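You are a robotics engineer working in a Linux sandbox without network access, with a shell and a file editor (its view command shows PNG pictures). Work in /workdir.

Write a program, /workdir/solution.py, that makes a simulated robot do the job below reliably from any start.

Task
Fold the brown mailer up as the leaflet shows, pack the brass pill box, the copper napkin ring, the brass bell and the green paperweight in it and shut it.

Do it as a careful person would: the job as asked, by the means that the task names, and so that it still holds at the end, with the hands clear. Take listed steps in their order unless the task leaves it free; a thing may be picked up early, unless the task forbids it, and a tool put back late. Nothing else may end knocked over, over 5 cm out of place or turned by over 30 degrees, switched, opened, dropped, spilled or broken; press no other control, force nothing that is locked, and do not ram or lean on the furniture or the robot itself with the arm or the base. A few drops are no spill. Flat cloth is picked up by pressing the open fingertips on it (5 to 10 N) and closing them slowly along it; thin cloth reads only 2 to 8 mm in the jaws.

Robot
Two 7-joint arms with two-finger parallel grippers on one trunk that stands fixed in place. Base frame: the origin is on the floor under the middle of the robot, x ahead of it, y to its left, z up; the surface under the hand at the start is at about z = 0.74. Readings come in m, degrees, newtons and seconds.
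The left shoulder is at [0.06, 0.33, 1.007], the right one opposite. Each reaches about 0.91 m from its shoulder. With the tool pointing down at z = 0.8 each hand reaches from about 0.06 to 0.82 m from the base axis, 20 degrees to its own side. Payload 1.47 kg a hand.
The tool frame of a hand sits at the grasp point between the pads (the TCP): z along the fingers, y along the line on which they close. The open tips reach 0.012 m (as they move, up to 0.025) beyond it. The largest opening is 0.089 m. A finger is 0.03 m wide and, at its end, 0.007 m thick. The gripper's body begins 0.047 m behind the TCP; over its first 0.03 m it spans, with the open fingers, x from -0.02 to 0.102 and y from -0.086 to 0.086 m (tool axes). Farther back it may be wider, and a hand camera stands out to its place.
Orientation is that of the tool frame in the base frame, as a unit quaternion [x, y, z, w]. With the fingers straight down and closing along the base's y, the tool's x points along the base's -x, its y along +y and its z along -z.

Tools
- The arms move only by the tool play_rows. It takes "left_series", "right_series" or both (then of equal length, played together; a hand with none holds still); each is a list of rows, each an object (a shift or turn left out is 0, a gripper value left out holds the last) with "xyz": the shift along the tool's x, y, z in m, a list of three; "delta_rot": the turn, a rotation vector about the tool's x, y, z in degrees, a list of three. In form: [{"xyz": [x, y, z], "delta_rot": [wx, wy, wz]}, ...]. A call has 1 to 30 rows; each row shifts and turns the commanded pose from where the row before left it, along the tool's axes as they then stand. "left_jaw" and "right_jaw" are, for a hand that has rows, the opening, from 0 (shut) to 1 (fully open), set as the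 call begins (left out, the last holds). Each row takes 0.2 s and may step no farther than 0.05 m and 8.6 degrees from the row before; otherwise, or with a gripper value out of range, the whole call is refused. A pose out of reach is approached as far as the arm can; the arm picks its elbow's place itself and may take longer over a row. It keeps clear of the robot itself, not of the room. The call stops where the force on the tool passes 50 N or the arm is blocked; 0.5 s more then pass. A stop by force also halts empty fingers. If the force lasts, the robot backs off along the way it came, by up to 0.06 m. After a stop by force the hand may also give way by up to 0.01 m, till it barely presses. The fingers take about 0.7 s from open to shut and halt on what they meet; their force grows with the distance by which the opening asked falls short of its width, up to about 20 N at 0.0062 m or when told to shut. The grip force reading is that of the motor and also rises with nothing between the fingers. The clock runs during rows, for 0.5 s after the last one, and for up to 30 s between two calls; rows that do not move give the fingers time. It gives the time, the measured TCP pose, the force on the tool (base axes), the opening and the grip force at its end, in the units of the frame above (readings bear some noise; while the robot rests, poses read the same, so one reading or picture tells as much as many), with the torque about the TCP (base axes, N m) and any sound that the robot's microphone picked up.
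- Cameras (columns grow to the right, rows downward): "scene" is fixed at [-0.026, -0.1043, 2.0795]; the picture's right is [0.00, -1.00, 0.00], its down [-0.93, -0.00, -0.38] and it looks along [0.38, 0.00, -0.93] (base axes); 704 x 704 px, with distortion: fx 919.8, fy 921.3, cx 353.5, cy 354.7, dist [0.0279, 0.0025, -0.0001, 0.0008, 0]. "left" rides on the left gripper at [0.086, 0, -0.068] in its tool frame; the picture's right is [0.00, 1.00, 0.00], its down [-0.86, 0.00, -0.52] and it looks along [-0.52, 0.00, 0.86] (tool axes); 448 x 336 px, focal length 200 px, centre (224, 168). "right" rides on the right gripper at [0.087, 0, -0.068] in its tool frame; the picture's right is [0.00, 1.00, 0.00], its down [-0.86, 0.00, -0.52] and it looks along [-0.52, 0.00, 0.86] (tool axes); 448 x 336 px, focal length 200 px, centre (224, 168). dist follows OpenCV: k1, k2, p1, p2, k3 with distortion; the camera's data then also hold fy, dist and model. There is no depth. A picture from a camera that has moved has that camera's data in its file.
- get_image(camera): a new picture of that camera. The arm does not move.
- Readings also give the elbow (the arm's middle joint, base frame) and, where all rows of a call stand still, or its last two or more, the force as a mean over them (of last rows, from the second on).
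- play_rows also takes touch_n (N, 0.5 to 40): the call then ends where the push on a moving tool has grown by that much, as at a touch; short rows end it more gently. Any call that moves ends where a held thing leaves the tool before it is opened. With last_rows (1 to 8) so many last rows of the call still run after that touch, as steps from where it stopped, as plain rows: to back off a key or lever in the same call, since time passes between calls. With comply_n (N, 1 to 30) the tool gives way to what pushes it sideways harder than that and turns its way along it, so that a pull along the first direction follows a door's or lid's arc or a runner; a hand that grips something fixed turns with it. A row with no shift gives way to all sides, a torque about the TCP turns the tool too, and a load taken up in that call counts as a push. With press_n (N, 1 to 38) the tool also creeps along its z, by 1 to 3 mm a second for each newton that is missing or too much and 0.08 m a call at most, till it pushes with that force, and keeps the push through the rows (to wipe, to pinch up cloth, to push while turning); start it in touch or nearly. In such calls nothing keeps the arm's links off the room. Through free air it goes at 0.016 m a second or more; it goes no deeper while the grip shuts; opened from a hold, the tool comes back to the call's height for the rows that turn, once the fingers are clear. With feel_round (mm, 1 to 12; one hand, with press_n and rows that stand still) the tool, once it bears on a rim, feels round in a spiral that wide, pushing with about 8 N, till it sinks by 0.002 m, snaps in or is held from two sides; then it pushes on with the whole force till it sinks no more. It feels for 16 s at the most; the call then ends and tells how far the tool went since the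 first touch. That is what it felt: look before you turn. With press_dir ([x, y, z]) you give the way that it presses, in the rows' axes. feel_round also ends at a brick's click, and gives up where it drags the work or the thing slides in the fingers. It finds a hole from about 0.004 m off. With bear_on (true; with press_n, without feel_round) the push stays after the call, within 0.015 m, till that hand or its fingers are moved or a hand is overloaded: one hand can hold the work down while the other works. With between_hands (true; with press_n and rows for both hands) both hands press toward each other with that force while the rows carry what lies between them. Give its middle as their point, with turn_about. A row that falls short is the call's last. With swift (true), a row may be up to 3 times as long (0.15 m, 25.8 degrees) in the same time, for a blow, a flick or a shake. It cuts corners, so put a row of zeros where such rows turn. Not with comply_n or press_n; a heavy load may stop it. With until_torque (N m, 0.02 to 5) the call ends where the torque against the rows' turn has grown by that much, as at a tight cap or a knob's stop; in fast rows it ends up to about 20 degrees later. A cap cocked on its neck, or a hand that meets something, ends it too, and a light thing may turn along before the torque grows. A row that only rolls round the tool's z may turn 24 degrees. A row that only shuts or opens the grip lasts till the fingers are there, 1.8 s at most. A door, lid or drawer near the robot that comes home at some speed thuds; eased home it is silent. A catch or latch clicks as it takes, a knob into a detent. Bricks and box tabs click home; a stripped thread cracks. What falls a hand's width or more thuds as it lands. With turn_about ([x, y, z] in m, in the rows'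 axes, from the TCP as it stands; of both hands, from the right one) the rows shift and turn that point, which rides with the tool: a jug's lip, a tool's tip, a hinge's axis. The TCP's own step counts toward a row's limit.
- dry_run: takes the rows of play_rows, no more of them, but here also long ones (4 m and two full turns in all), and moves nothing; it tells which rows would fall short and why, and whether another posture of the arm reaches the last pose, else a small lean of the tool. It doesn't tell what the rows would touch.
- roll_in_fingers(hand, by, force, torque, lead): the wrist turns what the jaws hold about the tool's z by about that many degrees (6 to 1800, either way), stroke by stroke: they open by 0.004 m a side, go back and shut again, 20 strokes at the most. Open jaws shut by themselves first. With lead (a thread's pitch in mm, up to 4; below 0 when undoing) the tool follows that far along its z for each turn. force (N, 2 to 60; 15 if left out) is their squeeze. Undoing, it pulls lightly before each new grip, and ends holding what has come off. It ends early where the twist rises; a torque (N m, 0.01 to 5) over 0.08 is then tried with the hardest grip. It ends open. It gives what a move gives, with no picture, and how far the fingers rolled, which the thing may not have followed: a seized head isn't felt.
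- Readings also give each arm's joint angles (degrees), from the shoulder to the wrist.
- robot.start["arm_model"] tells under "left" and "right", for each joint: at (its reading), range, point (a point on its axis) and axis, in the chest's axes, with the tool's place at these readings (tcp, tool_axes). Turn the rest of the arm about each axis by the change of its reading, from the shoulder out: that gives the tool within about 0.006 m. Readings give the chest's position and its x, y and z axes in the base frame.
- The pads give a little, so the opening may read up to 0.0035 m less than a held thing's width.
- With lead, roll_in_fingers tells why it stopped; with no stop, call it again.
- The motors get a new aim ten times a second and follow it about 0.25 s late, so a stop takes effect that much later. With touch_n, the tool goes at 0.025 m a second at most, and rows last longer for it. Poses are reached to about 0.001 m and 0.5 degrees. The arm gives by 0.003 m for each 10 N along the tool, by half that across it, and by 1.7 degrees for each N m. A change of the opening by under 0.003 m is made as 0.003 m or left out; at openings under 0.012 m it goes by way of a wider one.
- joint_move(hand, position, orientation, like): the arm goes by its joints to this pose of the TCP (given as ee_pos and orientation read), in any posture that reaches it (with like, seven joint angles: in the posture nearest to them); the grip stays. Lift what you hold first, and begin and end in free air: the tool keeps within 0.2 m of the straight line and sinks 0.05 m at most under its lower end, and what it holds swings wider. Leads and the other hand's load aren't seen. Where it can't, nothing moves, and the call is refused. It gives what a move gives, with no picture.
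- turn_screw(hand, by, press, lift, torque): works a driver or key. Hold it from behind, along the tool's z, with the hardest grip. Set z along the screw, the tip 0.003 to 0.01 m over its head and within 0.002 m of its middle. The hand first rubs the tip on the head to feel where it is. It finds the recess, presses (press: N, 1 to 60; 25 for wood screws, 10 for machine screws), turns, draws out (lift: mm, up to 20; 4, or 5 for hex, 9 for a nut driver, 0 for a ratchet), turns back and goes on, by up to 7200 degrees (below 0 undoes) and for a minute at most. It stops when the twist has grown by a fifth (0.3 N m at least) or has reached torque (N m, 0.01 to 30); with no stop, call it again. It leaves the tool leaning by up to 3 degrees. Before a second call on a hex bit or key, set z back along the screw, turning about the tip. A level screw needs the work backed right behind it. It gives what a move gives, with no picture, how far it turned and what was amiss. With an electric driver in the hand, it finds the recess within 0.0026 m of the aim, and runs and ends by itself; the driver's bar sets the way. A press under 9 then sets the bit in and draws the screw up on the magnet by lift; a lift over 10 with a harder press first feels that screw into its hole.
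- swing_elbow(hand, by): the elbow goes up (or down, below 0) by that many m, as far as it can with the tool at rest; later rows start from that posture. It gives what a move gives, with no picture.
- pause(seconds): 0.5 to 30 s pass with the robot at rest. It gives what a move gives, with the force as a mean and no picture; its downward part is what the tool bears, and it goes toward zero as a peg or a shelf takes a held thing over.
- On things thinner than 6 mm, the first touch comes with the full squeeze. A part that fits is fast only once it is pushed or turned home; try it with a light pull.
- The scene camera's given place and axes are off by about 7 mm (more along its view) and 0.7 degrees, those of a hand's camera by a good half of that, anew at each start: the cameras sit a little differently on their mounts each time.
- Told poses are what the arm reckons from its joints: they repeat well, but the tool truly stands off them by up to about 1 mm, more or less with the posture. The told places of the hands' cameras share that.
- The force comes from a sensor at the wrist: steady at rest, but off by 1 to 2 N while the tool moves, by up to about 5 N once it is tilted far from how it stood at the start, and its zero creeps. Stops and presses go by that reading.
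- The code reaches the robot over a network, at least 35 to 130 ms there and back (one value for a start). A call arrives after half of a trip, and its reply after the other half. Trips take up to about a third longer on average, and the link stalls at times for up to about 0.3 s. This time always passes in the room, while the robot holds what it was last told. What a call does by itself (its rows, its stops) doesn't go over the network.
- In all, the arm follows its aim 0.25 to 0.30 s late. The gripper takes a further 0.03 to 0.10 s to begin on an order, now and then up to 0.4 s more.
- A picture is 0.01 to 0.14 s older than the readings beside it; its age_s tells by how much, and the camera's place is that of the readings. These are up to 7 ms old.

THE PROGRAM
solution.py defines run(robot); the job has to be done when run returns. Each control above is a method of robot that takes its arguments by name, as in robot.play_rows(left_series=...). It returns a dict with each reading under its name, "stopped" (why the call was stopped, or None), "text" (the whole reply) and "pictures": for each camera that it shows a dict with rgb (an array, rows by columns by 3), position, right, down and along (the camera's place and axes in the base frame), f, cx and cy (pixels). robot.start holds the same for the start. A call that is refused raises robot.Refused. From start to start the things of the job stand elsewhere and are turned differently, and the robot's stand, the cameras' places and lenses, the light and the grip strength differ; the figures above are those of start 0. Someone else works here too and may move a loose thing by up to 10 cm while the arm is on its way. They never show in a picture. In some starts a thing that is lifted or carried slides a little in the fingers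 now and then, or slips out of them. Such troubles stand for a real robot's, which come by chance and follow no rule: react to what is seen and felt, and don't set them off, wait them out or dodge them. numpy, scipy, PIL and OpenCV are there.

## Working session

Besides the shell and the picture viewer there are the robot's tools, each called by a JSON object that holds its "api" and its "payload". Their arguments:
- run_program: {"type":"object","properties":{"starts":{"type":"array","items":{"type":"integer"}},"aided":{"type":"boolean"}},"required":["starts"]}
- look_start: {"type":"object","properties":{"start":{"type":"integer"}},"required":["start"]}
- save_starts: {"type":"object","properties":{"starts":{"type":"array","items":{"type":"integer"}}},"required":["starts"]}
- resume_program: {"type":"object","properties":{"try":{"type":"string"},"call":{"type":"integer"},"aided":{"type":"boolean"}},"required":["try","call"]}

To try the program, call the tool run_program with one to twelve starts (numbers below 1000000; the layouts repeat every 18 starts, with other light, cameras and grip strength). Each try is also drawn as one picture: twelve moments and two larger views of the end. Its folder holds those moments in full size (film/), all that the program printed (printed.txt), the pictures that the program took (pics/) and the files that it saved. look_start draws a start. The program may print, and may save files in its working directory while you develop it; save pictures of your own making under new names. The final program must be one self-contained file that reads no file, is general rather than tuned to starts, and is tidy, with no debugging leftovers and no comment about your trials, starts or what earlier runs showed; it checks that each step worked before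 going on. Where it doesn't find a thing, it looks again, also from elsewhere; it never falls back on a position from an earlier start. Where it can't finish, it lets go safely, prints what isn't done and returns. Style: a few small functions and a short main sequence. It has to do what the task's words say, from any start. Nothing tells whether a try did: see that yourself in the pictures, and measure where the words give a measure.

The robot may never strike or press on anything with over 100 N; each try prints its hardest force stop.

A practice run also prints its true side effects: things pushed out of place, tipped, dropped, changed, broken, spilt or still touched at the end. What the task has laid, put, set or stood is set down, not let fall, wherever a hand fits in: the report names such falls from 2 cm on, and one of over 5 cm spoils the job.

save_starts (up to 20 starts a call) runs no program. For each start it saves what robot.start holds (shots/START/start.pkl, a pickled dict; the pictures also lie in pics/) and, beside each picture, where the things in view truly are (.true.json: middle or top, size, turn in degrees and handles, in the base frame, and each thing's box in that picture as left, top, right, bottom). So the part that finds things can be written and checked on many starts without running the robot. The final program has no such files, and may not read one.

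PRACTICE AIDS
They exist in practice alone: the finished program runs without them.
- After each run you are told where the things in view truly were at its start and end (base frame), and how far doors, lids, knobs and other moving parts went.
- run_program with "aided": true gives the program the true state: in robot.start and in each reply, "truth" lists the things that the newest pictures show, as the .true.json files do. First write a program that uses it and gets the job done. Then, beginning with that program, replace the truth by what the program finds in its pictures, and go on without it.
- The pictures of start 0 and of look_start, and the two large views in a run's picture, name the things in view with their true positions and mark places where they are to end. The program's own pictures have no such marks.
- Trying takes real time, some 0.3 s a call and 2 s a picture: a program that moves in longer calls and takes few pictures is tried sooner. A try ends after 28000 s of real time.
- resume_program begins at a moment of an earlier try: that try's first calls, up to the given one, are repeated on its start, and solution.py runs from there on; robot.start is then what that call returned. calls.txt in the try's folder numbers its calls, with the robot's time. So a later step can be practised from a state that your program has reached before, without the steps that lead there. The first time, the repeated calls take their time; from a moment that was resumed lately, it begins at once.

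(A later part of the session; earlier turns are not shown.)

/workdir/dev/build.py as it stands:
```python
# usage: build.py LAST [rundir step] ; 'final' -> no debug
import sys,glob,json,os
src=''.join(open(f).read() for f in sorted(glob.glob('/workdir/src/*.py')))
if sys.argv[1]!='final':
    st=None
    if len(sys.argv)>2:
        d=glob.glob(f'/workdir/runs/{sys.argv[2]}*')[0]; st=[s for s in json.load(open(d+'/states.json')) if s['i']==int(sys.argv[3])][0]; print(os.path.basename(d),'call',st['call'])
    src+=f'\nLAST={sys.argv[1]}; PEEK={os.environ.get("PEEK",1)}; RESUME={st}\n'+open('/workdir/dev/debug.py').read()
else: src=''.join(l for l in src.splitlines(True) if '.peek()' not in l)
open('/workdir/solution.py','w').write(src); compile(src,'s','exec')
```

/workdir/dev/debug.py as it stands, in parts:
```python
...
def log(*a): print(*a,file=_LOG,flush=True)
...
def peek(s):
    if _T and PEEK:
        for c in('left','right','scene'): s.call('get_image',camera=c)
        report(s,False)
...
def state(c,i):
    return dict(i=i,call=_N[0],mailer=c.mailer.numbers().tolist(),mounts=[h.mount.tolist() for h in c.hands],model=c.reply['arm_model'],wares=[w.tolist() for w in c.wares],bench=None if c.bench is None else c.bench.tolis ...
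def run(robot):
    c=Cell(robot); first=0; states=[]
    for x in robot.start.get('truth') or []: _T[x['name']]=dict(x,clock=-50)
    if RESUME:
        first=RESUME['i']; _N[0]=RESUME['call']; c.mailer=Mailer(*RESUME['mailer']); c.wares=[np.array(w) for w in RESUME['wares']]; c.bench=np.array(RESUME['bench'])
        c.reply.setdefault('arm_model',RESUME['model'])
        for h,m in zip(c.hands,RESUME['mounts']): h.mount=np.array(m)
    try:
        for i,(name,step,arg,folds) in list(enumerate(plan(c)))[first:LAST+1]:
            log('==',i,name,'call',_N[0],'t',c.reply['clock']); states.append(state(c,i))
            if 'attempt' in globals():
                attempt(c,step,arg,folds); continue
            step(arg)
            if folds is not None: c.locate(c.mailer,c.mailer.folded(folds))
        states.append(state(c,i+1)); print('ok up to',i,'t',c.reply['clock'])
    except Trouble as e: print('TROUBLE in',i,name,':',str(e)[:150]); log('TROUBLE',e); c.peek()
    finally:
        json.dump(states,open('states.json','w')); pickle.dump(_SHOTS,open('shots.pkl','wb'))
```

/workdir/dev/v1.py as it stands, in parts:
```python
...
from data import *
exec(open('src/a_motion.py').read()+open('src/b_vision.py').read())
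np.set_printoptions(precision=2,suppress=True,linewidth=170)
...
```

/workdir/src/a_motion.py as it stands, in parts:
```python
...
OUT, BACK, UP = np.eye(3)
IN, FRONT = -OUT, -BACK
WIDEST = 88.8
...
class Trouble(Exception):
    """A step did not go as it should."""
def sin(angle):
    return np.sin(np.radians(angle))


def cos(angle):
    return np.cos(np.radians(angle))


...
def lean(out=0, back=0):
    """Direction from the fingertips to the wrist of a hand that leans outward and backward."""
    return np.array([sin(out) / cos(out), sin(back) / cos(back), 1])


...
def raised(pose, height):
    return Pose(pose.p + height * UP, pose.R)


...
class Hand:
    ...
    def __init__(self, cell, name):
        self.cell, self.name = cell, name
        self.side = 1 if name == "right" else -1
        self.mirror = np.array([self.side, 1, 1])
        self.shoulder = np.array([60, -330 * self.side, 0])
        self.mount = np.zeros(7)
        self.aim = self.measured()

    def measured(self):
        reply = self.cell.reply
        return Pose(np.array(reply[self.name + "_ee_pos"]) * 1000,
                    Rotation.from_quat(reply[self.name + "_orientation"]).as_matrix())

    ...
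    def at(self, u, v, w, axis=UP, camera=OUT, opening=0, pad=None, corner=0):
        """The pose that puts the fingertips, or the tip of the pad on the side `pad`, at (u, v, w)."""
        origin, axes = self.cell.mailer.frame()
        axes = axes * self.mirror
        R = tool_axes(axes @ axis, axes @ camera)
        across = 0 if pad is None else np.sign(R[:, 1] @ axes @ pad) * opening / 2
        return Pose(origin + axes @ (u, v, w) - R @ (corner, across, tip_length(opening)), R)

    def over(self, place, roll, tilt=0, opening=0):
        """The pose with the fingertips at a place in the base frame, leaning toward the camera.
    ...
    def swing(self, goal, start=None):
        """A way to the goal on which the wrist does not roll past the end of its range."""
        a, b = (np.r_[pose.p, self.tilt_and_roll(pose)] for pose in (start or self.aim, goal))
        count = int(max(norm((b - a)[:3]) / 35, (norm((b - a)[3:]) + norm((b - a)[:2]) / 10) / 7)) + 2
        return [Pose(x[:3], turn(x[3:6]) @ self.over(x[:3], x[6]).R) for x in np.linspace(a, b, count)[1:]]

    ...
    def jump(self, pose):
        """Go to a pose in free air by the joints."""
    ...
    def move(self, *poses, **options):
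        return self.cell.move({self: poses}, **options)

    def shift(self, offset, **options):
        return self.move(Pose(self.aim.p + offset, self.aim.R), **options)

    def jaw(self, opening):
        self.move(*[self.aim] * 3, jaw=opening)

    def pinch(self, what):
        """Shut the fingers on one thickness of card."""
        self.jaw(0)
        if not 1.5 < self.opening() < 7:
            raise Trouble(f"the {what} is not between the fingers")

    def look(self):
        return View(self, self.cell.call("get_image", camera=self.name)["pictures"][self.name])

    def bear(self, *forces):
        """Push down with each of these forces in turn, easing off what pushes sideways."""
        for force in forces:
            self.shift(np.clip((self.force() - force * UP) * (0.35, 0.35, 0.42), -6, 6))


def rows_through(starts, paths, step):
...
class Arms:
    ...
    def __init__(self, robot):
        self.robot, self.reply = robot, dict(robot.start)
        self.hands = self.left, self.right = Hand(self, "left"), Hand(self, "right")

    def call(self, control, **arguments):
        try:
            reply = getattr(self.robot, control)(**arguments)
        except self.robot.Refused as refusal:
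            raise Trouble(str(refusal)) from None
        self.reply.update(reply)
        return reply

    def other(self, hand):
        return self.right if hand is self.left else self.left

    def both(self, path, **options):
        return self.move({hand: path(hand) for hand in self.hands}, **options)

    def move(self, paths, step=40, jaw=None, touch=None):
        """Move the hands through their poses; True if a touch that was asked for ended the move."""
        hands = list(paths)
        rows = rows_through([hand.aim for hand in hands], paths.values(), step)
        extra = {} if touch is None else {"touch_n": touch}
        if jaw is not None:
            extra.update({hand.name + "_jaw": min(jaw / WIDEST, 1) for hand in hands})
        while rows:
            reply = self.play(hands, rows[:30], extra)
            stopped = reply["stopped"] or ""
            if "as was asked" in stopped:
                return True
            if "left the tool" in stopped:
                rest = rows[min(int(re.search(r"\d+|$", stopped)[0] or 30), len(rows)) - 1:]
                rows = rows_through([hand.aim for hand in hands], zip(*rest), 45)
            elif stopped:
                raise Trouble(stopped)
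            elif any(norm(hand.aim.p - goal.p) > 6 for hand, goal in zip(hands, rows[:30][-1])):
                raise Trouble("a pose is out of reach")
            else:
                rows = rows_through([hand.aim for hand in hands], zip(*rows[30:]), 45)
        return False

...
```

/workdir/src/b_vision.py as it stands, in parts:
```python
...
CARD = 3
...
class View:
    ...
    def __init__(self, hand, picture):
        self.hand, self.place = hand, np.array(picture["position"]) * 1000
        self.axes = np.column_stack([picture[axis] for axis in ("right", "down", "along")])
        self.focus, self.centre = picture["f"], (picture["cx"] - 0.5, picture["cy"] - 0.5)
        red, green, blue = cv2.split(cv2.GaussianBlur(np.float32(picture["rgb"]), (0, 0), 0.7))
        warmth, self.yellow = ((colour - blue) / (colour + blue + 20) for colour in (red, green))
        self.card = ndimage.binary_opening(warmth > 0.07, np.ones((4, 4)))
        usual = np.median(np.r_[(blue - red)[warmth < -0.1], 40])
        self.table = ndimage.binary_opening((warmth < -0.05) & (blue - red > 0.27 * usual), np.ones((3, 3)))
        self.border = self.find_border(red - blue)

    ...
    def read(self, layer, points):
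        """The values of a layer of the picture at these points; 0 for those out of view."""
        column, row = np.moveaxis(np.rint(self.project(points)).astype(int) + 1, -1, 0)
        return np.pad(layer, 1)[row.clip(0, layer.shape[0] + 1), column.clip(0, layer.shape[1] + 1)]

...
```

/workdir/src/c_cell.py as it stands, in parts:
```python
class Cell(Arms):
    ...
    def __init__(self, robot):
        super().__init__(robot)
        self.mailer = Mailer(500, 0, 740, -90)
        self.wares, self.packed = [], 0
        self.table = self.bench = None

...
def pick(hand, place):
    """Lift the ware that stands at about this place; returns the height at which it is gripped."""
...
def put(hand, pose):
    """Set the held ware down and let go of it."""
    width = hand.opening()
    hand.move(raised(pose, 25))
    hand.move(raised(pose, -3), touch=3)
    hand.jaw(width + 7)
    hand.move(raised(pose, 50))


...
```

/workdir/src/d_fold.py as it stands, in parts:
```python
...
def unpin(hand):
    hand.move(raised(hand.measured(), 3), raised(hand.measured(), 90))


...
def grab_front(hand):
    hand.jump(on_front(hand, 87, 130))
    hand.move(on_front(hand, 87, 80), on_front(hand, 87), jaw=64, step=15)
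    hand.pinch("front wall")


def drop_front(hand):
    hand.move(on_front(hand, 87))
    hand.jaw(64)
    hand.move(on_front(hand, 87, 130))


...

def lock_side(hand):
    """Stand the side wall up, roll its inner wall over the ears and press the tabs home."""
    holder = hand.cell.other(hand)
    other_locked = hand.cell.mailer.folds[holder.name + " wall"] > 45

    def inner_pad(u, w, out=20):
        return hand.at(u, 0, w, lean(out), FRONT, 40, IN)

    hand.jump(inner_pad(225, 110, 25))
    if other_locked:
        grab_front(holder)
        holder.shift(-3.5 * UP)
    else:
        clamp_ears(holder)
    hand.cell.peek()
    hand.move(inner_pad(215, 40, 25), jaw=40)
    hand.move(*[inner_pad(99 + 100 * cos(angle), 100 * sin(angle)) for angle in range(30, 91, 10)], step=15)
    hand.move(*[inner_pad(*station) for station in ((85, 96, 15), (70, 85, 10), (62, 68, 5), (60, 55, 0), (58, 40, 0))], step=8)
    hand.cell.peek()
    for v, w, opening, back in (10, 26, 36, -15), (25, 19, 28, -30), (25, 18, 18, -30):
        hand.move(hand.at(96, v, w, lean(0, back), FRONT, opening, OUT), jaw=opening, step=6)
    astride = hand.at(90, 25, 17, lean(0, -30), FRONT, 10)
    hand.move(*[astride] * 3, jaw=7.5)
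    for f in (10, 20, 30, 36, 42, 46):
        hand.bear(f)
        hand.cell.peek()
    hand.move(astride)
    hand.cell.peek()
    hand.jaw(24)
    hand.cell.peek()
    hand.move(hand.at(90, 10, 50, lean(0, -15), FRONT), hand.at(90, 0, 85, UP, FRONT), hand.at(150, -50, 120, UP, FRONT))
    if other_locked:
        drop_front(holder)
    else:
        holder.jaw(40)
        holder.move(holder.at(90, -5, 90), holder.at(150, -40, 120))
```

```bash
cd /workdir; dev/L 075 8 | sed 's/L \[[^|]*|//' | tail -n +19 | cut -c1-130
```

```text
  222 lock_side   R [85.7 24.7 19. ] F[-3.5 1. 1.9] op18.5/1 J[-55 131 82 10 154]   
  223 lock_side   R [89.1 24.7 19.1] F[-3. -0.1 5.1] op9.6/4 J[-55 131 82 10 153]   
  224 lock_side   R [89.3 24.9 18.1] F[-1.7 -0.4 7.5] op9.6/5 J[-54 131 82 9 153]   
  PEEK [503.3  -9.5 740. ] -89.7 err [ 0.4 -1.7] -0.7 tilt 0 [90.0, 69.5, 110.6] tab u 86.75 w 2.95 fw=92 bw=89 l=3 lfe=110 lbe=11
  228 lock_side   R [89.3 25.5 15.3] F[-0.3 -2.6 13.1] op9.6/5 J[-54 131 84 9 152]   
  PEEK [503.3  -9.5 740. ] -89.7 err [ 0.4 -1.7] -0.7 tilt 0 [90.0, 69.3, 110.8] tab u 86.75 w 2.97 fw=92 bw=89 l=3 lfe=110 lbe=10
  232 lock_side   R [89.1 25.4 14.4] F[-0.7 -2.4 24.5] op9.6/6 J[-53 131 83 9 152]   
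  PEEK [503.3  -9.5 740. ] -89.7 err [ 0.4 -1.7] -0.7 tilt 0 [90.0, 69.8, 110.3] tab u 86.73 w 2.92 fw=92 bw=89 lfe=110 lbe=109 ll
  236 lock_side   R [89.1 25. 13.5] F[-1.7 -4.2 36.7] op9.6/5 J[-53 131 82 10 153]   
  PEEK [503.3  -9.5 740. ] -89.7 err [ 0.4 -1.7] -0.7 tilt 0 [89.9, 70.9, 109.2] tab u 86.69 w 2.80 fw=92 bw=89 lfe=110 lbe=109 ll
  240 lock_side   R [89.1 24.6 11.3] F[-0.8 1.9 36.5] op10.0/6 J[-54 130 82 11 154]  click, click 
  PEEK [503.3  -9.5 740. ] -89.7 err [ 0.4 -1.7] -0.7 tilt 0 fw=91 bw=89 lfe=110 lbe=109 llw=21 rfe=90 row=90 rwt=90 riw=91
  244 lock_side   R [89.2 24.4 10.8] F[-2.9 -1.8 44.8] op10.0/6 J[-54 130 82 11 154]   
  PEEK [503.3  -9.5 740. ] -89.7 err [ 0.4 -1.7] -0.7 tilt 0 [89.6, 92.3, 88.1] tab u 86.61 w 0.27 fw=91 bw=89 lfe=110 lbe=109 llw
  248 lock_side   R [91. 23.5 14.4] F[-3.1 -0.4 -2. ] op9.6/6 J[-55 131 80 11 156]   
  PEEK [503.3  -9.5 740. ] -89.7 err [-1.6 -1.7] -0.7 tilt 1 [89.6, 92.7, 87.8] tab u 86.71 w 0.22 fw=91 bw=90 lfe=107 lbe=108 llw
  252 lock_side   R [89.7 24.7 17.5] F[-0.6 0.5 0.2] op24.1/0 J[-55 131 82 10 153]   
  PEEK [503.3  -9.5 740. ] -89.7 err [-1.6 -1.7] -0.7 tilt 0 fw=91 bw=90 lfe=106 lbe=107 llw=21 rfe=90 row=90 rwt=91 riw=88
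  256 lock_side   R [150. -50.9 119.1] F[0. 0.5 0.7] op24.1/0 J[-96 130 47 65 168]   
  257 lock_side  L [67.7 5. 46. ] F[-1.2 -0.1 2.8] op40.7/0 J[-9 128 5 24 118]   
  258 lock_side  L [149.5 -40.5 120.8] F[-0.5 -0.5 -0.5] op39.6/0 J[-12 130 0 48 116]   
  SEE [507.6  -3.8 740. ] -91.4 err [ 0.8 -0.4] -0.4 tilt 0 fw=90/ bw=89/ lfe=82/80 lbe=79/79 llw=21/21 rfe=90/90 rbe=90/ row=90/9
```

```bash
cd /workdir; cat runs/06[0-9]*/printed.txt | grep -n "open l\|^15 l\|^70 l\|^66 l\|^62 l\|^59 l\|^56 l\|^53 l\|^\[" | tail -12 | cut -c1-200; python3 - <<'E'
s=open('src/d_fold.py').read()
a=s.index("    hand.move(*[astride] * 3, jaw=7.5)"); b=s.index("    hand.move(hand.at(90, 10, 50")
s=s[:a]+"""    hand.move(*[astride] * 3, jaw=7.3)
    clicked = any("click" in hand.bear(force) for force in (10, 20, 30, 36, 42, 45, 47, 47))
    hand.bear(36)
    hand.move(raised(hand.measured(), 3))
    hand.jaw(24)
"""+s[b:]
s=s.rstrip('\n')+'''
    if not clicked:
        raise Trouble("the tabs did not click")


def flatten_wing(hand):
    """Push the bent wing back, out of the side wall's way."""
    holder, finger = hand.cell.other(hand), partial(hand.at, axis=lean(20))
    hand.jump(finger(170, 0, 150))
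    grab_front(holder)
    hand.move(finger(150, 15, 125), finger(116, 25, 125), jaw=0, step=15)
    hand.move(finger(116, 90, 125), finger(116, 30, 125), finger(200, 0, 135), step=15)
    drop_front(holder)
'''
open('src/d_fold.py','w').write(s)
s=open('src/a_motion.py').read()
s=s.replace('''easing off what pushes sideways."""''','''easing off what pushes sideways; returns the last sound."""''')
s=s.replace('''(0.35, 0.35, 0.42), -6, 6))
''','''(0.35, 0.35, 0.42), -6, 6))
        return self.cell.heard
''')
s=s.replace('''        self.reply.update(reply)
''','''        self.reply.update(reply)
        self.heard = str(reply.get("heard"))
''')
s=s.replace("self.robot, self.reply = robot, dict(robot.start)",'self.robot, self.reply, self.heard = robot, dict(robot.start), ""')
open('src/a_motion.py','w').write(s)
s=open('src/b_vision.py').read()
s=s.replace('''        red, green, blue = cv2''','''        red, _, blue = cv2''').replace('''warmth, self.yellow = ((colour - blue) / (colour + blue + 20) for colour in (red, green))''','warmth = (red - blue) / (red + blue + 20)')
open('src/b_vision.py','w').write(s)
E
cat > src/e_pack.py <<'E'


# -------------------------------------------------------------------------- packing and shutting

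def pack_one(cell):
    """Carry the next ware over the side wall and set it down on a free quarter of the floor."""
    ware = min(cell.wares, key=lambda place: place[0])
    hand = cell.left if ware[1] > cell.mailer.origin[1] else cell.right
    slot = max(cell.slots, key=lambda place: (place[0] * hand.side, place[1]))
    u, v = slot[0] * hand.side, slot[1]
    hand.jump(hand.over(ware + 200 * UP, -135))
    grip_height = pick(hand, ware)

    def carried(u, v, w):
        return hand.at(u, v, w + grip_height, lean(0, -13), FRONT, hand.opening())

    hand.move(*hand.swing(carried(200, -30, 35)))
    hand.check_hold()
    hand.move(carried(140, -20, 72), carried(u, v / 2 - 5, 72), carried(u, v, 45))
    put(hand, carried(u, v, CARD))
    hand.move(carried(u, v / 2 - 5, 72), carried(150, -40, 130))
    cell.slots.remove(slot)
    cell.wares = [other for other in cell.wares if other is not ware]


def fold_wings(cell):
    """Twist both wings forward, then squeeze them flat on the lid so that they stay folded in."""
    def grip(hand, fold, depth=14):
        way = np.array([cos(fold), -sin(fold), 0])
        return hand.at(*((81.5, 61, 121) + depth * (way + 0.65 * UP)), way + 0.65 * UP, UP, CARD)

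    def hook(hand, fold, opening=50, away=0):
        u, v = 81.5 + 38 * cos(fold) + 2 * sin(fold), 61 - 38 * sin(fold) + 2 * cos(fold) + 6 * (fold < 90)
        return hand.at(u + away, v, 140, lean(60), UP, opening, FRONT, corner=15)

    for hand in cell.hands:
        hand.jump(grip(hand, 0, 110))
    cell.both(lambda hand: [grip(hand, 0, 70), grip(hand, 0)], jaw=40, step=15)
    cell.both(lambda hand: [hand.aim] * 2, jaw=0)
    for hand in cell.hands:
        hand.pinch("wing")
    cell.both(lambda hand: [grip(hand, fold) for fold in (*range(5, 86, 8), *range(77, 44, -8))])
    cell.both(lambda hand: [hand.aim] * 2, jaw=30)
    cell.both(lambda hand: [grip(hand, 45, 70), hook(hand, 35, away=35)], step=15)
    cell.peek()
    cell.both(lambda hand: [hand.aim, *[hook(hand, fold) for fold in range(35, 116, 10)]], jaw=50, step=15)
    for fold in 130, 145, 160, 175, 150, 125:
        opening = 38 * sin(fold) + 4.5
        cell.both(lambda hand: [hook(hand, fold, opening)], jaw=opening)
    cell.both(lambda hand: [hook(hand, 100, opening), hook(hand, 100, opening, 90)], step=15)


def on_tuck(lid, fold, depth):
    """A point on the middle line of the tuck flap, with the lid open by an angle, and the way the flap points."""
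    way = np.array([0, -cos(lid - fold), sin(lid - fold)])
    return (0, 59 - 114.6 * cos(lid), 59.5 + 114.6 * sin(lid)) + depth * way, way


def hold_wall(hand):
    """Hold the mailer down by the outer edge of a side wall, clear of the lid."""
    fingers = partial(hand.at, axis=lean(25), opening=60)
    hand.jump(fingers(190, 0, 170))
    hand.move(fingers(125, 0, 100), fingers(102, 0, 66), fingers(102, 0, 60), fingers(102, 0, 55), jaw=60)
    hand.bear(14, 18)


def crease_tuck(hand):
    """Take the tuck flap by its end and bend it forward."""
    def grip(fold, away=0):
        point, way = on_tuck(89, fold, 24)
        axis = cos(25) * OUT + sin(25) * way
        return hand.at(*(point + 48 * OUT + away * axis), axis, -way, CARD)

    hand.jump(grip(0, 110))
    hold_wall(hand.cell.other(hand))
    hand.move(grip(0, 70), grip(0), jaw=40, step=20)
    hand.pinch("tuck flap")
    hand.move(*[grip(fold) for fold in (*range(8, 97, 8), *range(88, 47, -8))])
    hand.jaw(20)
    hand.move(grip(48, 110))
    unpin(hand.cell.other(hand))


def shut_lid(hand):
    """Bring the lid down between the fingers, steer the tuck flap behind the front wall and press it home."""
    def astride(lid, fold, tilt, opening, depth):
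        point, way = on_tuck(lid, fold, depth)
        point += 1.5 * np.cross(way, OUT) + 0.3 * np.clip(lid - fold + 10, 0, 20) * BACK
        return hand.at(*point, lean(0, -tilt), OUT, opening, FRONT)

    hand.jump(hand.at(150, 20, 260, lean(20)))
    hold_wall(hand.cell.other(hand))
    hand.move(raised(astride(89, 45, 0, 50, 38), 35), jaw=50)
    hand.move(*[astride(lid, fold, 0, 50, 38) for lid, fold in ((89, 45), (83, 55), (77, 66), (75, 80), (73, 95), (70, 110))], step=6)
    hand.cell.peek()
    for lid in 60, 50, 40, 30, 22:
        tilt = 30 - lid / 2
        opening = 33 / sin(lid + tilt)
        hand.move(astride(lid, 118, tilt, opening, 35), jaw=opening, step=12)
    hand.cell.peek()
    hand.move(astride(15, 112, 20, 52, 32), jaw=52, step=6)
    rear_pad = partial(hand.at, opening=72, pad=BACK)
    hand.move(rear_pad(0, 0, 76), jaw=72)
    hand.cell.peek()
    hand.move(rear_pad(0, -3, 70), rear_pad(0, -3, 62), step=3)
    hand.bear(12, 15, 15)
    hand.cell.peek()
    hand.move(rear_pad(0, -3, 70), rear_pad(0, -3, 130), step=10)
    unpin(hand.cell.other(hand))
E
cat > src/z_main.py <<'E'


# --------------------------------------------------------------------------------- main sequence

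def on_side(side, **folds):
    return {f"{side} {name.replace('_', ' ')}": angle for name, angle in folds.items()}


def plan(cell):
    """The steps, each with the angles at which the creases rest once it has worked."""
    left, right = cell.hands
    locked = dict(wall=90, top=90, inner=90, front_ear=90, back_ear=90)
    return [("find the things", survey, cell, None),
            ("make room", clear_space, cell, {}),
            ("square the blank up", square_up, cell, None),
            ("bend a wing up", pry_wing, cell, on_side("left", wing=30)),
            ("raise the front and back walls", raise_walls, cell, {"front": 65, "back": 60}),
            ("fold the left ears in", fold_ears, left, on_side("left", front_ear=81, back_ear=81)),
            ("fold the right ears in", fold_ears, right, on_side("right", front_ear=81, back_ear=81)),
            ("raise the right wall", raise_side, right, on_side("right", wall=45)),
            ("lock the right wall", lock_side, right, {"front": 88, "back": 88, **on_side("right", **locked)}),
            ("flatten the wing", flatten_wing, left, on_side("left", wing=-3)),
            ("raise the left wall", raise_side, left, on_side("left", wall=45)),
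            ("lock the left wall", lock_side, left, on_side("left", **locked)),
            *[(f"pack ware {number} of 4", pack_one, cell, {}) for number in (1, 2, 3, 4)],
            ("fold the wings in", fold_wings, cell, {"left wing": 92, "right wing": 92}),
            ("crease the tuck flap", crease_tuck, left, {"tuck": 47}),
            ("shut the lid", shut_lid, left, {"lid": 90, "tuck": 90})]
E
python3 - <<'E'
s=open('/workdir/src/c_cell.py').read()
s=s.replace("self.wares, self.packed = [], 0","self.wares, self.slots = [], [(u, v) for u in (-31, 31) for v in (-20, 27.5)]")
s=s.replace('''    width = hand.opening()
    hand.move(raised(pose, 25))
    hand.move(raised(pose, -3), touch=3)
    hand.jaw(width + 7)
''','''    hand.move(raised(pose, 25))
    hand.check_hold()
    hand.move(raised(pose, -3), touch=3)
    hand.jaw(max(hand.opening() + 7, 30))
''')
open('/workdir/src/c_cell.py','w').write(s)
s=open('/workdir/src/a_motion.py').read()
s=s.replace('''    def look(self):''','''    def check_hold(self):
        if self.opening() < self.asked + 2:
            raise Trouble("the ware slipped out of the fingers")

    def look(self):''')
s=s.replace('''        if jaw is not None:
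            extra.update({hand.name + "_jaw": min(jaw / WIDEST, 1) for hand in hands})
''','''        for hand in hands if jaw is not None else ():
            hand.asked, extra[hand.name + "_jaw"] = jaw, min(jaw / WIDEST, 1)
''')
s=s.replace("        self.aim = self.measured()\n\n    def measured","        self.aim, self.asked = self.measured(), WIDEST\n\n    def measured")
open('/workdir/src/a_motion.py','w').write(s)
s=open('/workdir/dev/debug.py').read()
s=s.replace("wares=[w.tolist() for w in c.wares],","wares=[w.tolist() for w in c.wares],slots=list(c.slots),")
s=s.replace("        c.reply.setdefault","        c.slots=[tuple(x) for x in RESUME.get('slots',c.slots)]\n        c.reply.setdefault")
open('/workdir/dev/debug.py','w').write(s)
E
cd /workdir; python3 dev/build.py 18 075 9
```

```text
86:70 l [ -1.3  -7.7 150.2] F [ 4.2 -8.1 13.6] op 35.1 t 490.2 [ 41  28  -3  88   5  69 125]
112:66 l [  0.1   2.4 180.1] F [0.8 1.1 1.4] op 49.9 t 488.9 [ 40  24  -1  89   0  67 128]
131:15 l [ -0.8 -50.3  57.2] F [-0.2 -3.5  4.2] op 50.8 t 500.3 [ 55  19  -9 123 -26  27 158]
133:[-1.0105 -1.4977 75.1807]
134:open l [ 0.3  0.6 72.1] F [1.8 1.5 2.5] op 71.9 t 501.7 [ 42  24   2 110  -1  47 134]
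136:70 l [ 1.  -2.5 69.5] F [-0.2  1.9  2.4] op 72.5 t 502.6 [ 42  23   2 111  -1  46 134]
138:66 l [ 0.9 -3.3 64.8] F [0.4 0.6 2.9] op 71.9 t 503.6 [ 42  24   2 111  -2  45 134]
140:62 l [ 1.1 -2.7 61.1] F [ 0.4 -0.   3.4] op 71.9 t 504.5 [ 42  24   2 111  -2  45 134]
142:59 l [ 1.2 -2.7 58.8] F [0.7 0.2 4. ] op 71.9 t 505.4 [ 42  24   2 111  -2  44 134]
144:56 l [ 1.2 -1.1 57.9] F [1.3 1.4 6.6] op 72.8 t 506.4 [ 42  24   1 111  -2  44 134]
146:53 l [ 1.   0.5 56.9] F [1.3 2.4 8.1] op 73.1 t 507.3 [ 42  24   1 111  -2  44 134]
075_start0 call 263
```

```bash
cd /workdir; sed -i 's/hand.bear(12, 15, 15)/hand.bear(9, 9)/' src/e_pack.py; python3 dev/build.py 18 075 9; tail -1 runs/075*/calls.txt
```

```text
075_start0 call 263
263 364.1 s get_image
```

{"api": "resume_program", "payload": {"try": "075_start0", "call": 263, "aided": true}}

```text
start 0: the program ran to its end; ended at 454 s after 73 calls; force stops 0; side effects: none; picture: runs/076_start0/film.png
truly, at the start (base frame, m): brown mailer middle [0.401, -0.052, 0.741], turned -106.0 degrees; brass pill box middle [0.395, 0.271, 0.751], turned 98.0 degrees; brown mailer inside top [0.405, -0.053, 0.743], turned -106.0 degrees; copper napkin ring middle [0.628, 0.167, 0.753], turned 48.0 degrees; brass bell middle [0.435, -0.343, 0.756], turned -148.0 degrees; green paperweight middle [0.519, -0.374, 0.749], turned -49.0 degrees; brown mailer right back ear middle [0.453, -0.187, 0.741], turned to 0.0 degrees (shut 90.0, open 0.0); brown mailer right lid wing middle [0.542, -0.198, 0.741], turned to 0.0 degrees (shut 90.0, open 0.0); brown mailer right wall top middle [0.359, -0.201, 0.741], turned to 0.0 degrees (shut 90.0, open 0.0); brown mailer right inner wall middle [0.35,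 -0.231, 0.741], turned to 0.0 degrees (shut 90.0, open 0.0); brown mailer right outer wall middle [0.368, -0.17, 0.741], turned to -0.0 degrees (shut 90.0, open 0.0); brown mailer back wall middle [0.486, -0.075, 0.741], turned to -0.0 degrees (shut 90.0, open 0.0); brown mailer lid middle [0.569, -0.099, 0.741], turned to -0.0 degrees (shut 90.0, open 0.0); brown mailer left inner wall middle [0.451, 0.128, 0.741], turned to 0.0 degrees (shut 90.0, open 0.0); brown mailer left wall top middle [0.442, 0.097, 0.741], turned to 0.0 degrees (shut 90.0, open 0.0); brown mailer left outer wall middle [0.434, 0.066, 0.741], turned to -0.0 degrees (shut 90.0, open 0.0)
truly, at the end (base frame, m): brown mailer middle [0.506, -0.003, 0.741], turned -91.0 degrees; brass pill box middle [0.393, 0.351, 0.751], turned 112.0 degrees; brown mailer inside top [0.51, -0.003, 0.743], turned -91.0 degrees; copper napkin ring middle [0.631, 0.351, 0.753], turned 65.0 degrees; green paperweight middle [0.519, -0.374, 0.749], turned -49.0 degrees; brown mailer left wall top middle [0.508, 0.087, 0.8], turned to 77.4 degrees (shut 90.0, open 0.0); brown mailer right wall top middle [0.505, -0.094, 0.799], turned to 91.4 degrees (shut 90.0, open 0.0); brown mailer left lid wing middle [0.575, 0.099, 0.858], turned to -3.9 degrees (shut 90.0, open 0.0); brown mailer left front ear middle [0.474, 0.087, 0.77], turned to 89.5 degrees (shut 90.0, open 0.0); brown mailer front wall middle [0.446, -0.002, 0.77], turned to 88.2 degrees (shut 90.0, open 0.0); brown mailer left outer wall middle [0.508, 0.09, 0.771], turned to 89.6 degrees (shut 90.0, open 0.0); brown mailer right front ear middle [0.471, -0.093, 0.77], turned to 89.5 degrees (shut 90.0, open 0.0); brown mailer left inner wall middle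 [0.508, 0.083, 0.772], turned to 101.7 degrees (shut 90.0, open 0.0); brown mailer lid middle [0.572, -0.005, 0.857], turned to -1.0 degrees (shut 90.0, open 0.0); brown mailer right inner wall middle [0.505, -0.09, 0.771], turned to 87.9 degrees (shut 90.0, open 0.0); brown mailer right outer wall middle [0.505, -0.097, 0.771], turned to 89.5 degrees (shut 90.0, open 0.0)
truly, parts that move: brown mailer right back ear turns from 90 (shut) to 0 (open) degrees: 0 at the start, 0 to 89.6 on the way, 89.5 at the end; brown mailer right lid wing turns from 90 (shut) to 0 (open) degrees: 0 at the start, -0.5 to 0 on the way, -0.5 at the end; brown mailer right wall top turns from 90 (shut) to 0 (open) degrees: 0 at the start, 0 to 92.7 on the way, 91.4 at the end; brown mailer right inner wall turns from 90 (shut) to 0 (open) degrees: 0 at the start, 0 to 110.8 on the way, 87.9 at the end; brown mailer right outer wall turns from 90 (shut) to 0 (open) degrees: -0 at the start, -0 to 90 on the way, 89.5 at the end; brown mailer back wall turns from 90 (shut) to 0 (open) degrees: -0 at the start, -0 to 89.8 on the way, 87.2 at the end; brown mailer lid turns from 90 (shut) to 0 (open) degrees: -0 at the start, -1.5 to 3.5 on the way, -1 at the end; brown mailer left inner wall turns from 90 (shut) to 0 (open) degrees: 0 at the start, 0 to 108.2 on the way, 101.7 at the end
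TROUBLE in 11 lock the left wall : the tabs did not click
```

```bash
cd /workdir; dev/L 076 9 | grep "==\|SEE\|PEEK\|TROUBLE\|click\|REACH\|stop" | cut -c1-200
```

```text
== 9 flatten the wing call 263 t 364.0
  SEE [507.6  -3.9 740. ] -91.5 err [-0.1 -0.4] -0.5 tilt 0 fw=87/87 bw=86/87 lfe=82/80 lbe=82/ llw=-3/-4 rfe=90/90 rbe=90/90 row=90/90 rwt=90/91 riw=90/88
== 10 raise the left wall call 277 t 385.3
  PEEK [507.6  -3.9 740. ] -91.5 err [0.9 0.6] -0.5 tilt 0 fw=87 bw=87 lfe=80 rfe=90 rbe=90 row=90 rwt=91 riw=88
  PEEK [507.6  -3.9 740. ] -91.5 err [-0.  -1.4] 0.5 tilt 0 fw=87 lfe=90 lbe=90 llw=-4 low=90 lwt=4 liw=3 rfe=90 row=90 rwt=91 riw=88
  SEE [506.7  -3.7 740. ] -91.3 err [ 0.7 -0.3] -0.3 tilt 0 fw=88/ bw=86/ lfe=82/83 lbe=83/ llw=-4/-4 low=44/43 rfe=90/90 rbe=90/ row=90/90 rwt=90/91 riw=90/88
== 11 lock the left wall call 300 t 413.7
  PEEK [506.7  -3.7 740. ] -91.3 err [ 0.7 -0.3] -0.3 tilt 0 fw=87 bw=87 lfe=83 rfe=90 rbe=90 row=90 rwt=91 riw=88
  PEEK [506.7  -3.7 740. ] -91.3 err [-0.2 -1.3] 0.7 tilt 0 fw=87 lfe=90 lbe=90 llw=-4 low=90 lwt=100 liw=22 rfe=90 row=90 rwt=91 riw=88
TROUBLE the tabs did not click
  PEEK [506.7  -3.7 740. ] -91.3 err [0.7 0.7] -0.3 tilt 0 [89.6, 77.4, 101.7] tab u 85.45 w 2.09 fw=88 bw=87 lfe=90 llw=-4 low=90 lwt=77 liw=102 rfe=90 rbe=90 row=90 rwt=91 riw=88
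```

```bash
cd /workdir; dev/L 076 11 | cut -c1-200; grep -i "click\|heard" runs/076*/calls.txt runs/076*/printed.txt | head
```

```text
== 11 lock the left wall call 300 t 413.7
  301 lock_side jm L [248.1 -0.2 111.7] F[0.3 -0.7 -0.6] op88.8/0 J[-13 128 35 51 155]   
  302 grab_front jm R [38.9 -67.2 142. ] F[0.1 0.2 0.5] op88.4/0 J[-8 135 25 35 104]   
  303 grab_front  R [36.4 -60.6 35.5] F[-0.4 0.3 0.9] op64.4/0 J[-4 136 42 22 88]   
  304 grab_front  R [34.9 -60.5 31. ] F[-0.2 -0. 1. ] op3.0/17 J[-4 136 42 22 88]   
  305 lock_side  R [34.7 -60.1 31. ] F[1. -1.7 6.9] op3.3/17 J[-4 136 42 22 88]   
  PEEK [506.7  -3.7 740. ] -91.3 err [ 0.7 -0.3] -0.3 tilt 0 fw=87 bw=87 lfe=83 rfe=90 rbe=90 row=90 rwt=91 riw=88
  309 lock_side  L [233.4 -0.2 31.5] F[-0.1 -0.1 -1.2] op39.6/0 J[-10 129 44 42 147] | R [34.5 -59.9 30.9] F[0.5 -1.4 6.7] op3.3/17 J[-4 136 42 22 88]   
  310 lock_side  L [118.2 -0.1 92.8] F[0.7 0.3 -0.5] op39.6/0 J[-7 126 32 42 174]   
  311 lock_side  L [77.8 0.8 42.4] F[0. 0.9 3.9] op40.3/0 J[-66 114 51 57 175]   
  PEEK [506.7  -3.7 740. ] -91.3 err [-0.2 -1.3] 0.7 tilt 0 fw=87 lfe=90 lbe=90 llw=-4 low=90 lwt=100 liw=22 rfe=90 row=90 rwt=91 riw=88
  315 lock_side  L [77.4 9.8 27.5] F[-2.1 -0.2 1.7] op36.6/1 J[-66 124 61 36 170]   
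  316 lock_side  L [81.7 24.8 19.4] F[-2.8 -0.4 0.8] op28.1/1 J[-57 129 80 13 158]   
  317 lock_side  L [86. 24.8 20.1] F[-3.9 -0.2 2.7] op21.5/9 J[-57 129 82 13 156]   
  318 lock_side  L [88.1 24.7 20. ] F[-4.6 -1.6 5.2] op17.8/14 J[-57 129 82 13 156]   
  319 <genexpr>  L [88.2 24.7 20. ] F[-3. -3.9 10.3] op17.8/14 J[-57 129 81 13 156]   
  320 <genexpr>  L [88.2 24.9 19.9] F[-1.9 -1.2 17.2] op17.0/14 J[-56 129 83 12 155]   
  321 <genexpr>  L [88.4 25.6 16.6] F[-1.2 -2.1 19.5] op16.3/13 J[-55 129 84 11 154]   
  322 <genexpr>  L [88.7 25.7 14.7] F[-0.4 -3.2 29.9] op15.9/20 J[-55 129 84 11 154]   
  323 <genexpr>  L [88.7 25.6 14.5] F[-1.2 -3.6 41. ] op15.5/20 J[-54 129 84 11 154]   
  324 <genexpr>  L [88.9 25.6 14.1] F[-0.5 -2.2 42.6] op15.5/20 J[-54 129 83 11 154]   
  325 <genexpr>  L [89. 25.6 14. ] F[-1.6 -0.3 48.8] op15.5/20 J[-54 129 83 11 155]   
  326 <genexpr>  L [89. 25.4 13.5] F[-1. 0. 44.9] op15.2/20 J[-55 129 82 12 155]   
  327 lock_side  L [88.7 24.9 13.1] F[-2.6 1.8 35.9] op15.2/20 J[-55 129 81 12 156]   
  328 lock_side  L [90.1 24.8 16.2] F[1.2 -0.1 -0.1] op9.6/7 J[-55 129 81 12 156]   
  329 lock_side  L [89.1 24.9 16.9] F[-1. 0.7 -0.5] op24.1/0 J[-56 129 80 12 157]   
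  330 lock_side  L [150.8 -51.2 119.6] F[0.4 -0.2 0.1] op24.1/0 J[-94 128 46 64 169] | R [35. -59.9 30.4] F[1. -0.5 6.1] op3.0/17 J[-3 136 43 22 87]   
  331 drop_front  R [35.1 -61. 30.9] F[-0.4 0.4 0.5] op3.0/17 J[-4 136 42 22 88]   
  332 drop_front  R [36.5 -60.8 36.3] F[-0. 0.4 0.4] op64.4/0 J[-4 136 42 22 88]   
  333 drop_front  R [37.4 -66.5 135.6] F[-0.1 -0. 0.5] op64.4/0 J[-7 135 25 35 104]   
TROUBLE the tabs did not click
  PEEK [506.7  -3.7 740. ] -91.3 err [0.7 0.7] -0.3 tilt 0 [89.6, 77.4, 101.7] tab u 85.45 w 2.09 fw=88 bw=87 lfe=90 llw=-4 low=90 lwt=77 liw=102 rfe=90 rbe=90 row=90 rwt=91 riw=88
runs/076_start0/printed.txt:TROUBLE in 11 lock the left wall : the tabs did not click
```

```bash
cd /workdir; grep -n "click" runs/0[45]*/printed.txt | cut -c1-150; grep -v ANG runs/055*/printed.txt | cut -c1-140 | tail -32; cat dev/e13.py | head
```

```text
runs/048_start17/printed.txt:15:heard: click, click
runs/049_start17/printed.txt:30:     ! heard: click, click
runs/051_start17/printed.txt:24:     ! heard: click, click
runs/055_start17/printed.txt:44:     ! heard: click, click
pinch r [ 35.7 -60.2  31.1] F [-0.9 -0.6 -0.1] op 2.9 t 262.3
55 l [115.6  54.7 124.6] F [-0.4 -1.1 -0.6] op 0.0 t 265.8
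65 l [115.7  64.6 125.2] F [-0.  -0.9 -0.3] op 0.0 t 266.9
75 l [115.8  73.9 124.8] F [-0.3 -1.3 -0.3] op 0.0 t 267.8
85 l [115.7  84.8 125.3] F [ 0.4 -1.4 -0.3] op 0.0 t 268.7
92 l [115.5  90.9 124.4] F [-0.  -2.2 -0.6] op 0.0 t 269.6
lifted r [ 35.2 -60.3  59.6] F [-0.7 -0.4 -0.8] op 2.9 t 276.7
under l [202.8   0.3   6.3] F [-0.4  0.3 -0.5] op 43.5 t 278.8
down l [200.2   0.4   9.5] F [ 0.2  0.4 -1. ] op 43.5 t 280.2
15 l [191.9   0.4  26.4] F [ 1.4  0.7 -0.6] op 44.1 t 281.3
30 l [174.6   0.1  47.7] F [ 0.6  0.5 -0.7] op 44.1 t 282.8
50 l [149.   -0.   67.4] F [ 0.5  0.3 -0.6] op 44.1 t 284.0
70 l [120.7  -0.9  74.5] F [ 0.7  0.3 -1. ] op 44.1 t 285.3
90 l [93.3 -0.  78.1] F [ 1.2 -0.  -0.2] op 44.1 t 286.6
up l [98.8  0.3 98.9] F [ 0.5  0.3 -0.8] op 39.7 t 293.6
over l [57.4  0.8 41.6] F [-0.4  0.2  3.8] op 40.0 t 296.6
(26, 36) l [94.4  9.7 26.7] F [-2.3 -0.7  1.1] op 36.0 t 297.9
     [90.3, 99.3, 43.2] [0, 0, 0] tab u 50.32 w 11.34 T [-0.04  0.01  0.02] 0.9
(19, 28) l [94.8 24.6 19.4] F [-1.8 -0.4  0.5] op 28.4 t 299.2
     [90.0, 98.8, 59.3] [0, 0, 0] tab u 64.28 w 3.69 T [-0.02  0.03  0.02] 0.8
(18, 18) l [94.  24.7 19.6] F [-3.1 -1.9  4.1] op 21.2 t 300.7
     [88.9, 84.2, 81.8] [0, 0, 0] tab u 71.99 w 3.37 T [-0.13 -0.33  0.11] 11.3
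sq l [90.1 24.9 20.2] F [-1.2 -1.9  5.1] op 9.6 t 301.9
     [89.8, 73.4, 106.8] [0, 0, 0] tab u 86.70 w 2.52 T [-0.05  0.12 -0.04] 14.1
10 l [90.1 25.  20.2] F [-0.6 -1.5  7. ] op 9.6 t 302.9
20 l [90.3 25.1 19.3] F [ 0.3 -4.6 13.6] op 9.6 t 303.6
     ! heard: click, click
30 l [90.1 25.5 16.5] F [-0.5 -1.1 16.2] op 9.6 t 304.4
     [89.7, 80.3, 100.1] [0, 0, 0] tab u 86.71 w 1.71 T [ 0.17  0.13 -0.08] 14.8
     [89.6, 80.4, 98.8] [0, 0, 0] tab u 85.48 w 1.73 T [-0.03  0.02  0.02] 0.3
def run(robot):
    g=G(robot); g.look('left','right')
    g.L.set(cam='out',out=15); g.L.mv(20,0,60); g.L.set(cam='out',out=22); g.L.hold(45,0,28)
    side_up2(g,g.L,g.R)
    g.L.release(60)
    ear_clamp(g,g.L)
    side_roll(g,g.L,g.R)
```

```bash
cd /workdir; python3 - <<'E'
s=open('src/d_fold.py').read()
a=s.index("    for v, w, opening, back in (10, 26"); b=s.index("    hand.move(hand.at(90, 10, 50")
s=s[:a]+"""    for v, w, opening, back in (10, 28, 36, -15), (25, 25, 28, -30), (25, 25, 18, -30):
        hand.move(hand.at(96, v, w, lean(0, back), FRONT, opening, OUT), jaw=opening, step=6)
    press_tabs(hand)
"""+s[b:]
s=s.replace('''    if not clicked:
        raise Trouble("the tabs did not click")
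''','')
s=s.replace('''def lock_side(hand):''','''def press_tabs(hand):
    """Squeeze the double wall so that its tabs meet their slots, and lean on it with the palm until they click."""
    cell, astride = hand.cell, hand.at(90, 25, 25, lean(0, -30), FRONT, 10)
    cell.heard = ""
    for _ in range(3):
        hand.move(*[astride] * 4, jaw=7.3)
        hand.shift(-9 * UP, step=3)
        for force in 15, 25, 33, 38, 42, 45, 47:
            hand.bear(min(force, 36) if "click" in cell.heard else force)
        if "click" in cell.heard:
            break
    hand.move(raised(hand.measured(), 3))
    hand.jaw(24)


def lock_side(hand):''')
s=s.replace('''other_locked = hand.cell.mailer.folds[holder.name + " wall"] > 45''','''upright = hand.cell.mailer.folds["front"] > 78''').replace("if other_locked","if upright")
open('src/d_fold.py','w').write(s)
s=open('src/a_motion.py').read()
s=s.replace('''; returns the last sound."""''','''."""''').replace("        return self.cell.heard\n","").replace('''self.heard = str(reply.get("heard"))''','''self.heard += str(reply.get("heard") or "")''').replace("(0.35, 0.35, 0.42)","0.34")
open('src/a_motion.py','w').write(s)
E
python3 dev/build.py 18 076 11
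```

```text
076_start0 call 300
```

{"api": "resume_program", "payload": {"try": "076_start0", "call": 300, "aided": true}}

```text
start 0: the program ran to its end; ended at 639 s after 142 calls; force stops 0; side effects: order box right dust is still touched; order box left dust is still touched; picture: runs/077_start0/film.png
truly, at the start (base frame, m): brown mailer middle [0.401, -0.052, 0.741], turned -106.0 degrees; brass pill box middle [0.395, 0.271, 0.751], turned 98.0 degrees; brown mailer inside top [0.405, -0.053, 0.743], turned -106.0 degrees; copper napkin ring middle [0.628, 0.167, 0.753], turned 48.0 degrees; brass bell middle [0.435, -0.343, 0.756], turned -148.0 degrees; green paperweight middle [0.519, -0.374, 0.749], turned -49.0 degrees; brown mailer right back ear middle [0.453, -0.187, 0.741], turned to 0.0 degrees (shut 90.0, open 0.0); brown mailer right lid wing middle [0.542, -0.198, 0.741], turned to 0.0 degrees (shut 90.0, open 0.0); brown mailer right wall top middle [0.359, -0.201, 0.741], turned to 0.0 degrees (shut 90.0, open 0.0); brown mailer right inner wall middle [0.35, -0.231, 0.741], turned to 0.0 degrees (shut 90.0, open 0.0); brown mailer right outer wall middle [0.368, -0.17, 0.741], turned to -0.0 degrees (shut 90.0, open 0.0); brown mailer back wall middle [0.486, -0.075, 0.741], turned to -0.0 degrees (shut 90.0, open 0.0); brown mailer lid middle [0.569, -0.099, 0.741], turned to -0.0 degrees (shut 90.0, open 0.0); brown mailer left inner wall middle [0.451, 0.128, 0.741], turned to 0.0 degrees (shut 90.0, open 0.0); brown mailer left wall top middle [0.442, 0.097, 0.741], turned to 0.0 degrees (shut 90.0, open 0.0); brown mailer left outer wall middle [0.434, 0.066, 0.741], turned to -0.0 degrees (shut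 90.0, open 0.0)
truly, at the end (base frame, m): brown mailer middle [0.509, -0.003, 0.741], turned -91.0 degrees; brass pill box middle [0.536, 0.028, 0.754], turned 62.0 degrees; brown mailer inside top [0.513, -0.003, 0.743], turned -91.0 degrees; copper napkin ring middle [0.486, 0.028, 0.756], turned 15.0 degrees; brass bell middle [0.537, -0.035, 0.759], turned -104.0 degrees; green paperweight middle [0.486, -0.033, 0.752], turned 0.0 degrees; brown mailer left lid wing middle [0.548, 0.08, 0.858], turned to 84.9 degrees (shut 90.0, open 0.0); brown mailer right lid wing middle [0.545, -0.089, 0.858], turned to 80.9 degrees (shut 90.0, open 0.0); brown mailer left wall top middle [0.51, 0.087, 0.8], turned to 89.7 degrees (shut 90.0, open 0.0); brown mailer right wall top middle [0.507, -0.093, 0.799], turned to 91.4 degrees (shut 90.0, open 0.0); brown mailer lid middle [0.568, -0.004, 0.857], turned to -0.0 degrees (shut 90.0, open 0.0); brown mailer tuck flap middle [0.568, -0.004, 0.94], turned to 1.2 degrees (shut 90.0, open 0.0); brown mailer left back ear middle [0.543, 0.087, 0.769], turned to 89.5 degrees (shut 90.0, open 0.0); brown mailer right back ear middle [0.54, -0.094, 0.769], turned to 89.5 degrees (shut 90.0, open 0.0); brown mailer left inner wall middle [0.51, 0.083, 0.771], turned to 89.6 degrees (shut 90.0, open 0.0); brown mailer right inner wall middle [0.507, -0.089, 0.771], turned to 87.9 degrees (shut 90.0, open 0.0)
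truly, parts that move: brown mailer right back ear turns from 90 (shut) to 0 (open) degrees: 0 at the start, 0 to 89.5 on the way, 89.5 at the end; brown mailer right lid wing turns from 90 (shut) to 0 (open) degrees: 0 at the start, -0.5 to 80.9 on the way, 80.9 at the end; brown mailer right wall top turns from 90 (shut) to 0 (open) degrees: 0 at the start, 0 to 91.4 on the way, 91.4 at the end; brown mailer right inner wall turns from 90 (shut) to 0 (open) degrees: 0 at the start, 0 to 87.9 on the way, 87.9 at the end; brown mailer right outer wall turns from 90 (shut) to 0 (open) degrees: -0 at the start, -0 to 89.5 on the way, 89.5 at the end; brown mailer back wall turns from 90 (shut) to 0 (open) degrees: -0 at the start, -0 to 89.2 on the way, 89.2 at the end; brown mailer lid turns from 90 (shut) to 0 (open) degrees: -0 at the start, -1.5 to 3.5 on the way, -0 at the end; brown mailer left inner wall turns from 90 (shut) to 0 (open) degrees: 0 at the start, 0 to 109.5 on the way, 89.6 at the end
TROUBLE in 16 fold the wings in : a pose is out of reach
```

```bash
cd /workdir; cat > dev/S <<'E'
#!/bin/bash
for d in /workdir/runs/$1*; do echo "##### $(basename $d)"; sed -n "/^== ${2:-}/,\$p" $d/log.txt | grep "^==\|SEE\|PEEK\|TROUBLE\|click\|thud\|REACH\|REFUSED\|passed\|blocked\|left the\|MOVED" | sed 's/ [lr][a-z]*=\(8[789]\|9[012]\)\(\/\(8[789]\|9[012]\)\?\)\?\b\/\?//g' | cut -c1-170; done
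E
chmod +x dev/S; dev/S 077 11
```

```text
##### 077_start0
== 11 lock the left wall call 300 t 414.0
  PEEK [506.7  -3.7 740. ] -91.3 err [ 0.7 -0.3] -0.3 tilt 0 fw=87 bw=87 lfe=83
  PEEK [506.7  -3.7 740. ] -91.3 err [ 0.8 -1.3] 0.7 tilt 0 fw=87 llw=-4 lwt=100 liw=21
  331 press_tabs  L [90.1 26.5 12.6] F[-0.5 -4.8 26.6] op9.6/11 J[-54 128 82 12 154]  click, click 
  SEE [506.7  -2.8 740. ] -91.0 err [-0.2  0.7] -0.0 tilt 0 fw=88/ bw=89/ llw=-3/-4
== 12 pack ware 1 of 4 call 346 t 466.5
  SEE [506.4  -2.7 740. ] -91.1 err [-0.3  0.4] -0.1 tilt 0 fw=89/89 bw=89/ llw=-3/-4
== 13 pack ware 2 of 4 call 367 t 501.5
  SEE [506.3  -2.7 740. ] -91.0 err [-0.3  0.3] -0.0 tilt 0 fw=89/89 bw=89/ llw=-4/-4
== 14 pack ware 3 of 4 call 390 t 540.8
  SEE [506.4  -2.8 740. ] -91.2 err [-0.2  0.4] -0.2 tilt 0 fw=89/89 bw=89/ llw=-3/-4
== 15 pack ware 4 of 4 call 411 t 576.5
  SEE [506.1  -3.1 740. ] -91.2 err [0.1 0.1] -0.2 tilt 0 fw=89/89 bw=89/89 llw=-3/-4 lwt=93/90
== 16 fold the wings in call 432 t 613.0
  439 fold_wings  L [83.6 48.1 131.4] F[-2.6 2.4 1.2] op3.0/17 J[63 135 53 -70 -46] | R [84. 47.1 131.6] F[-1.2 -0.2 3.6] op3.3/17 J[65 138 50 -70 -46]   REACH
TROUBLE a pose is out of reach
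  PEEK [506.1  -3.1 740. ] -91.2 err [ 0.2 -2.9] -0.2 tilt 0 llw=85 rlw=81
```

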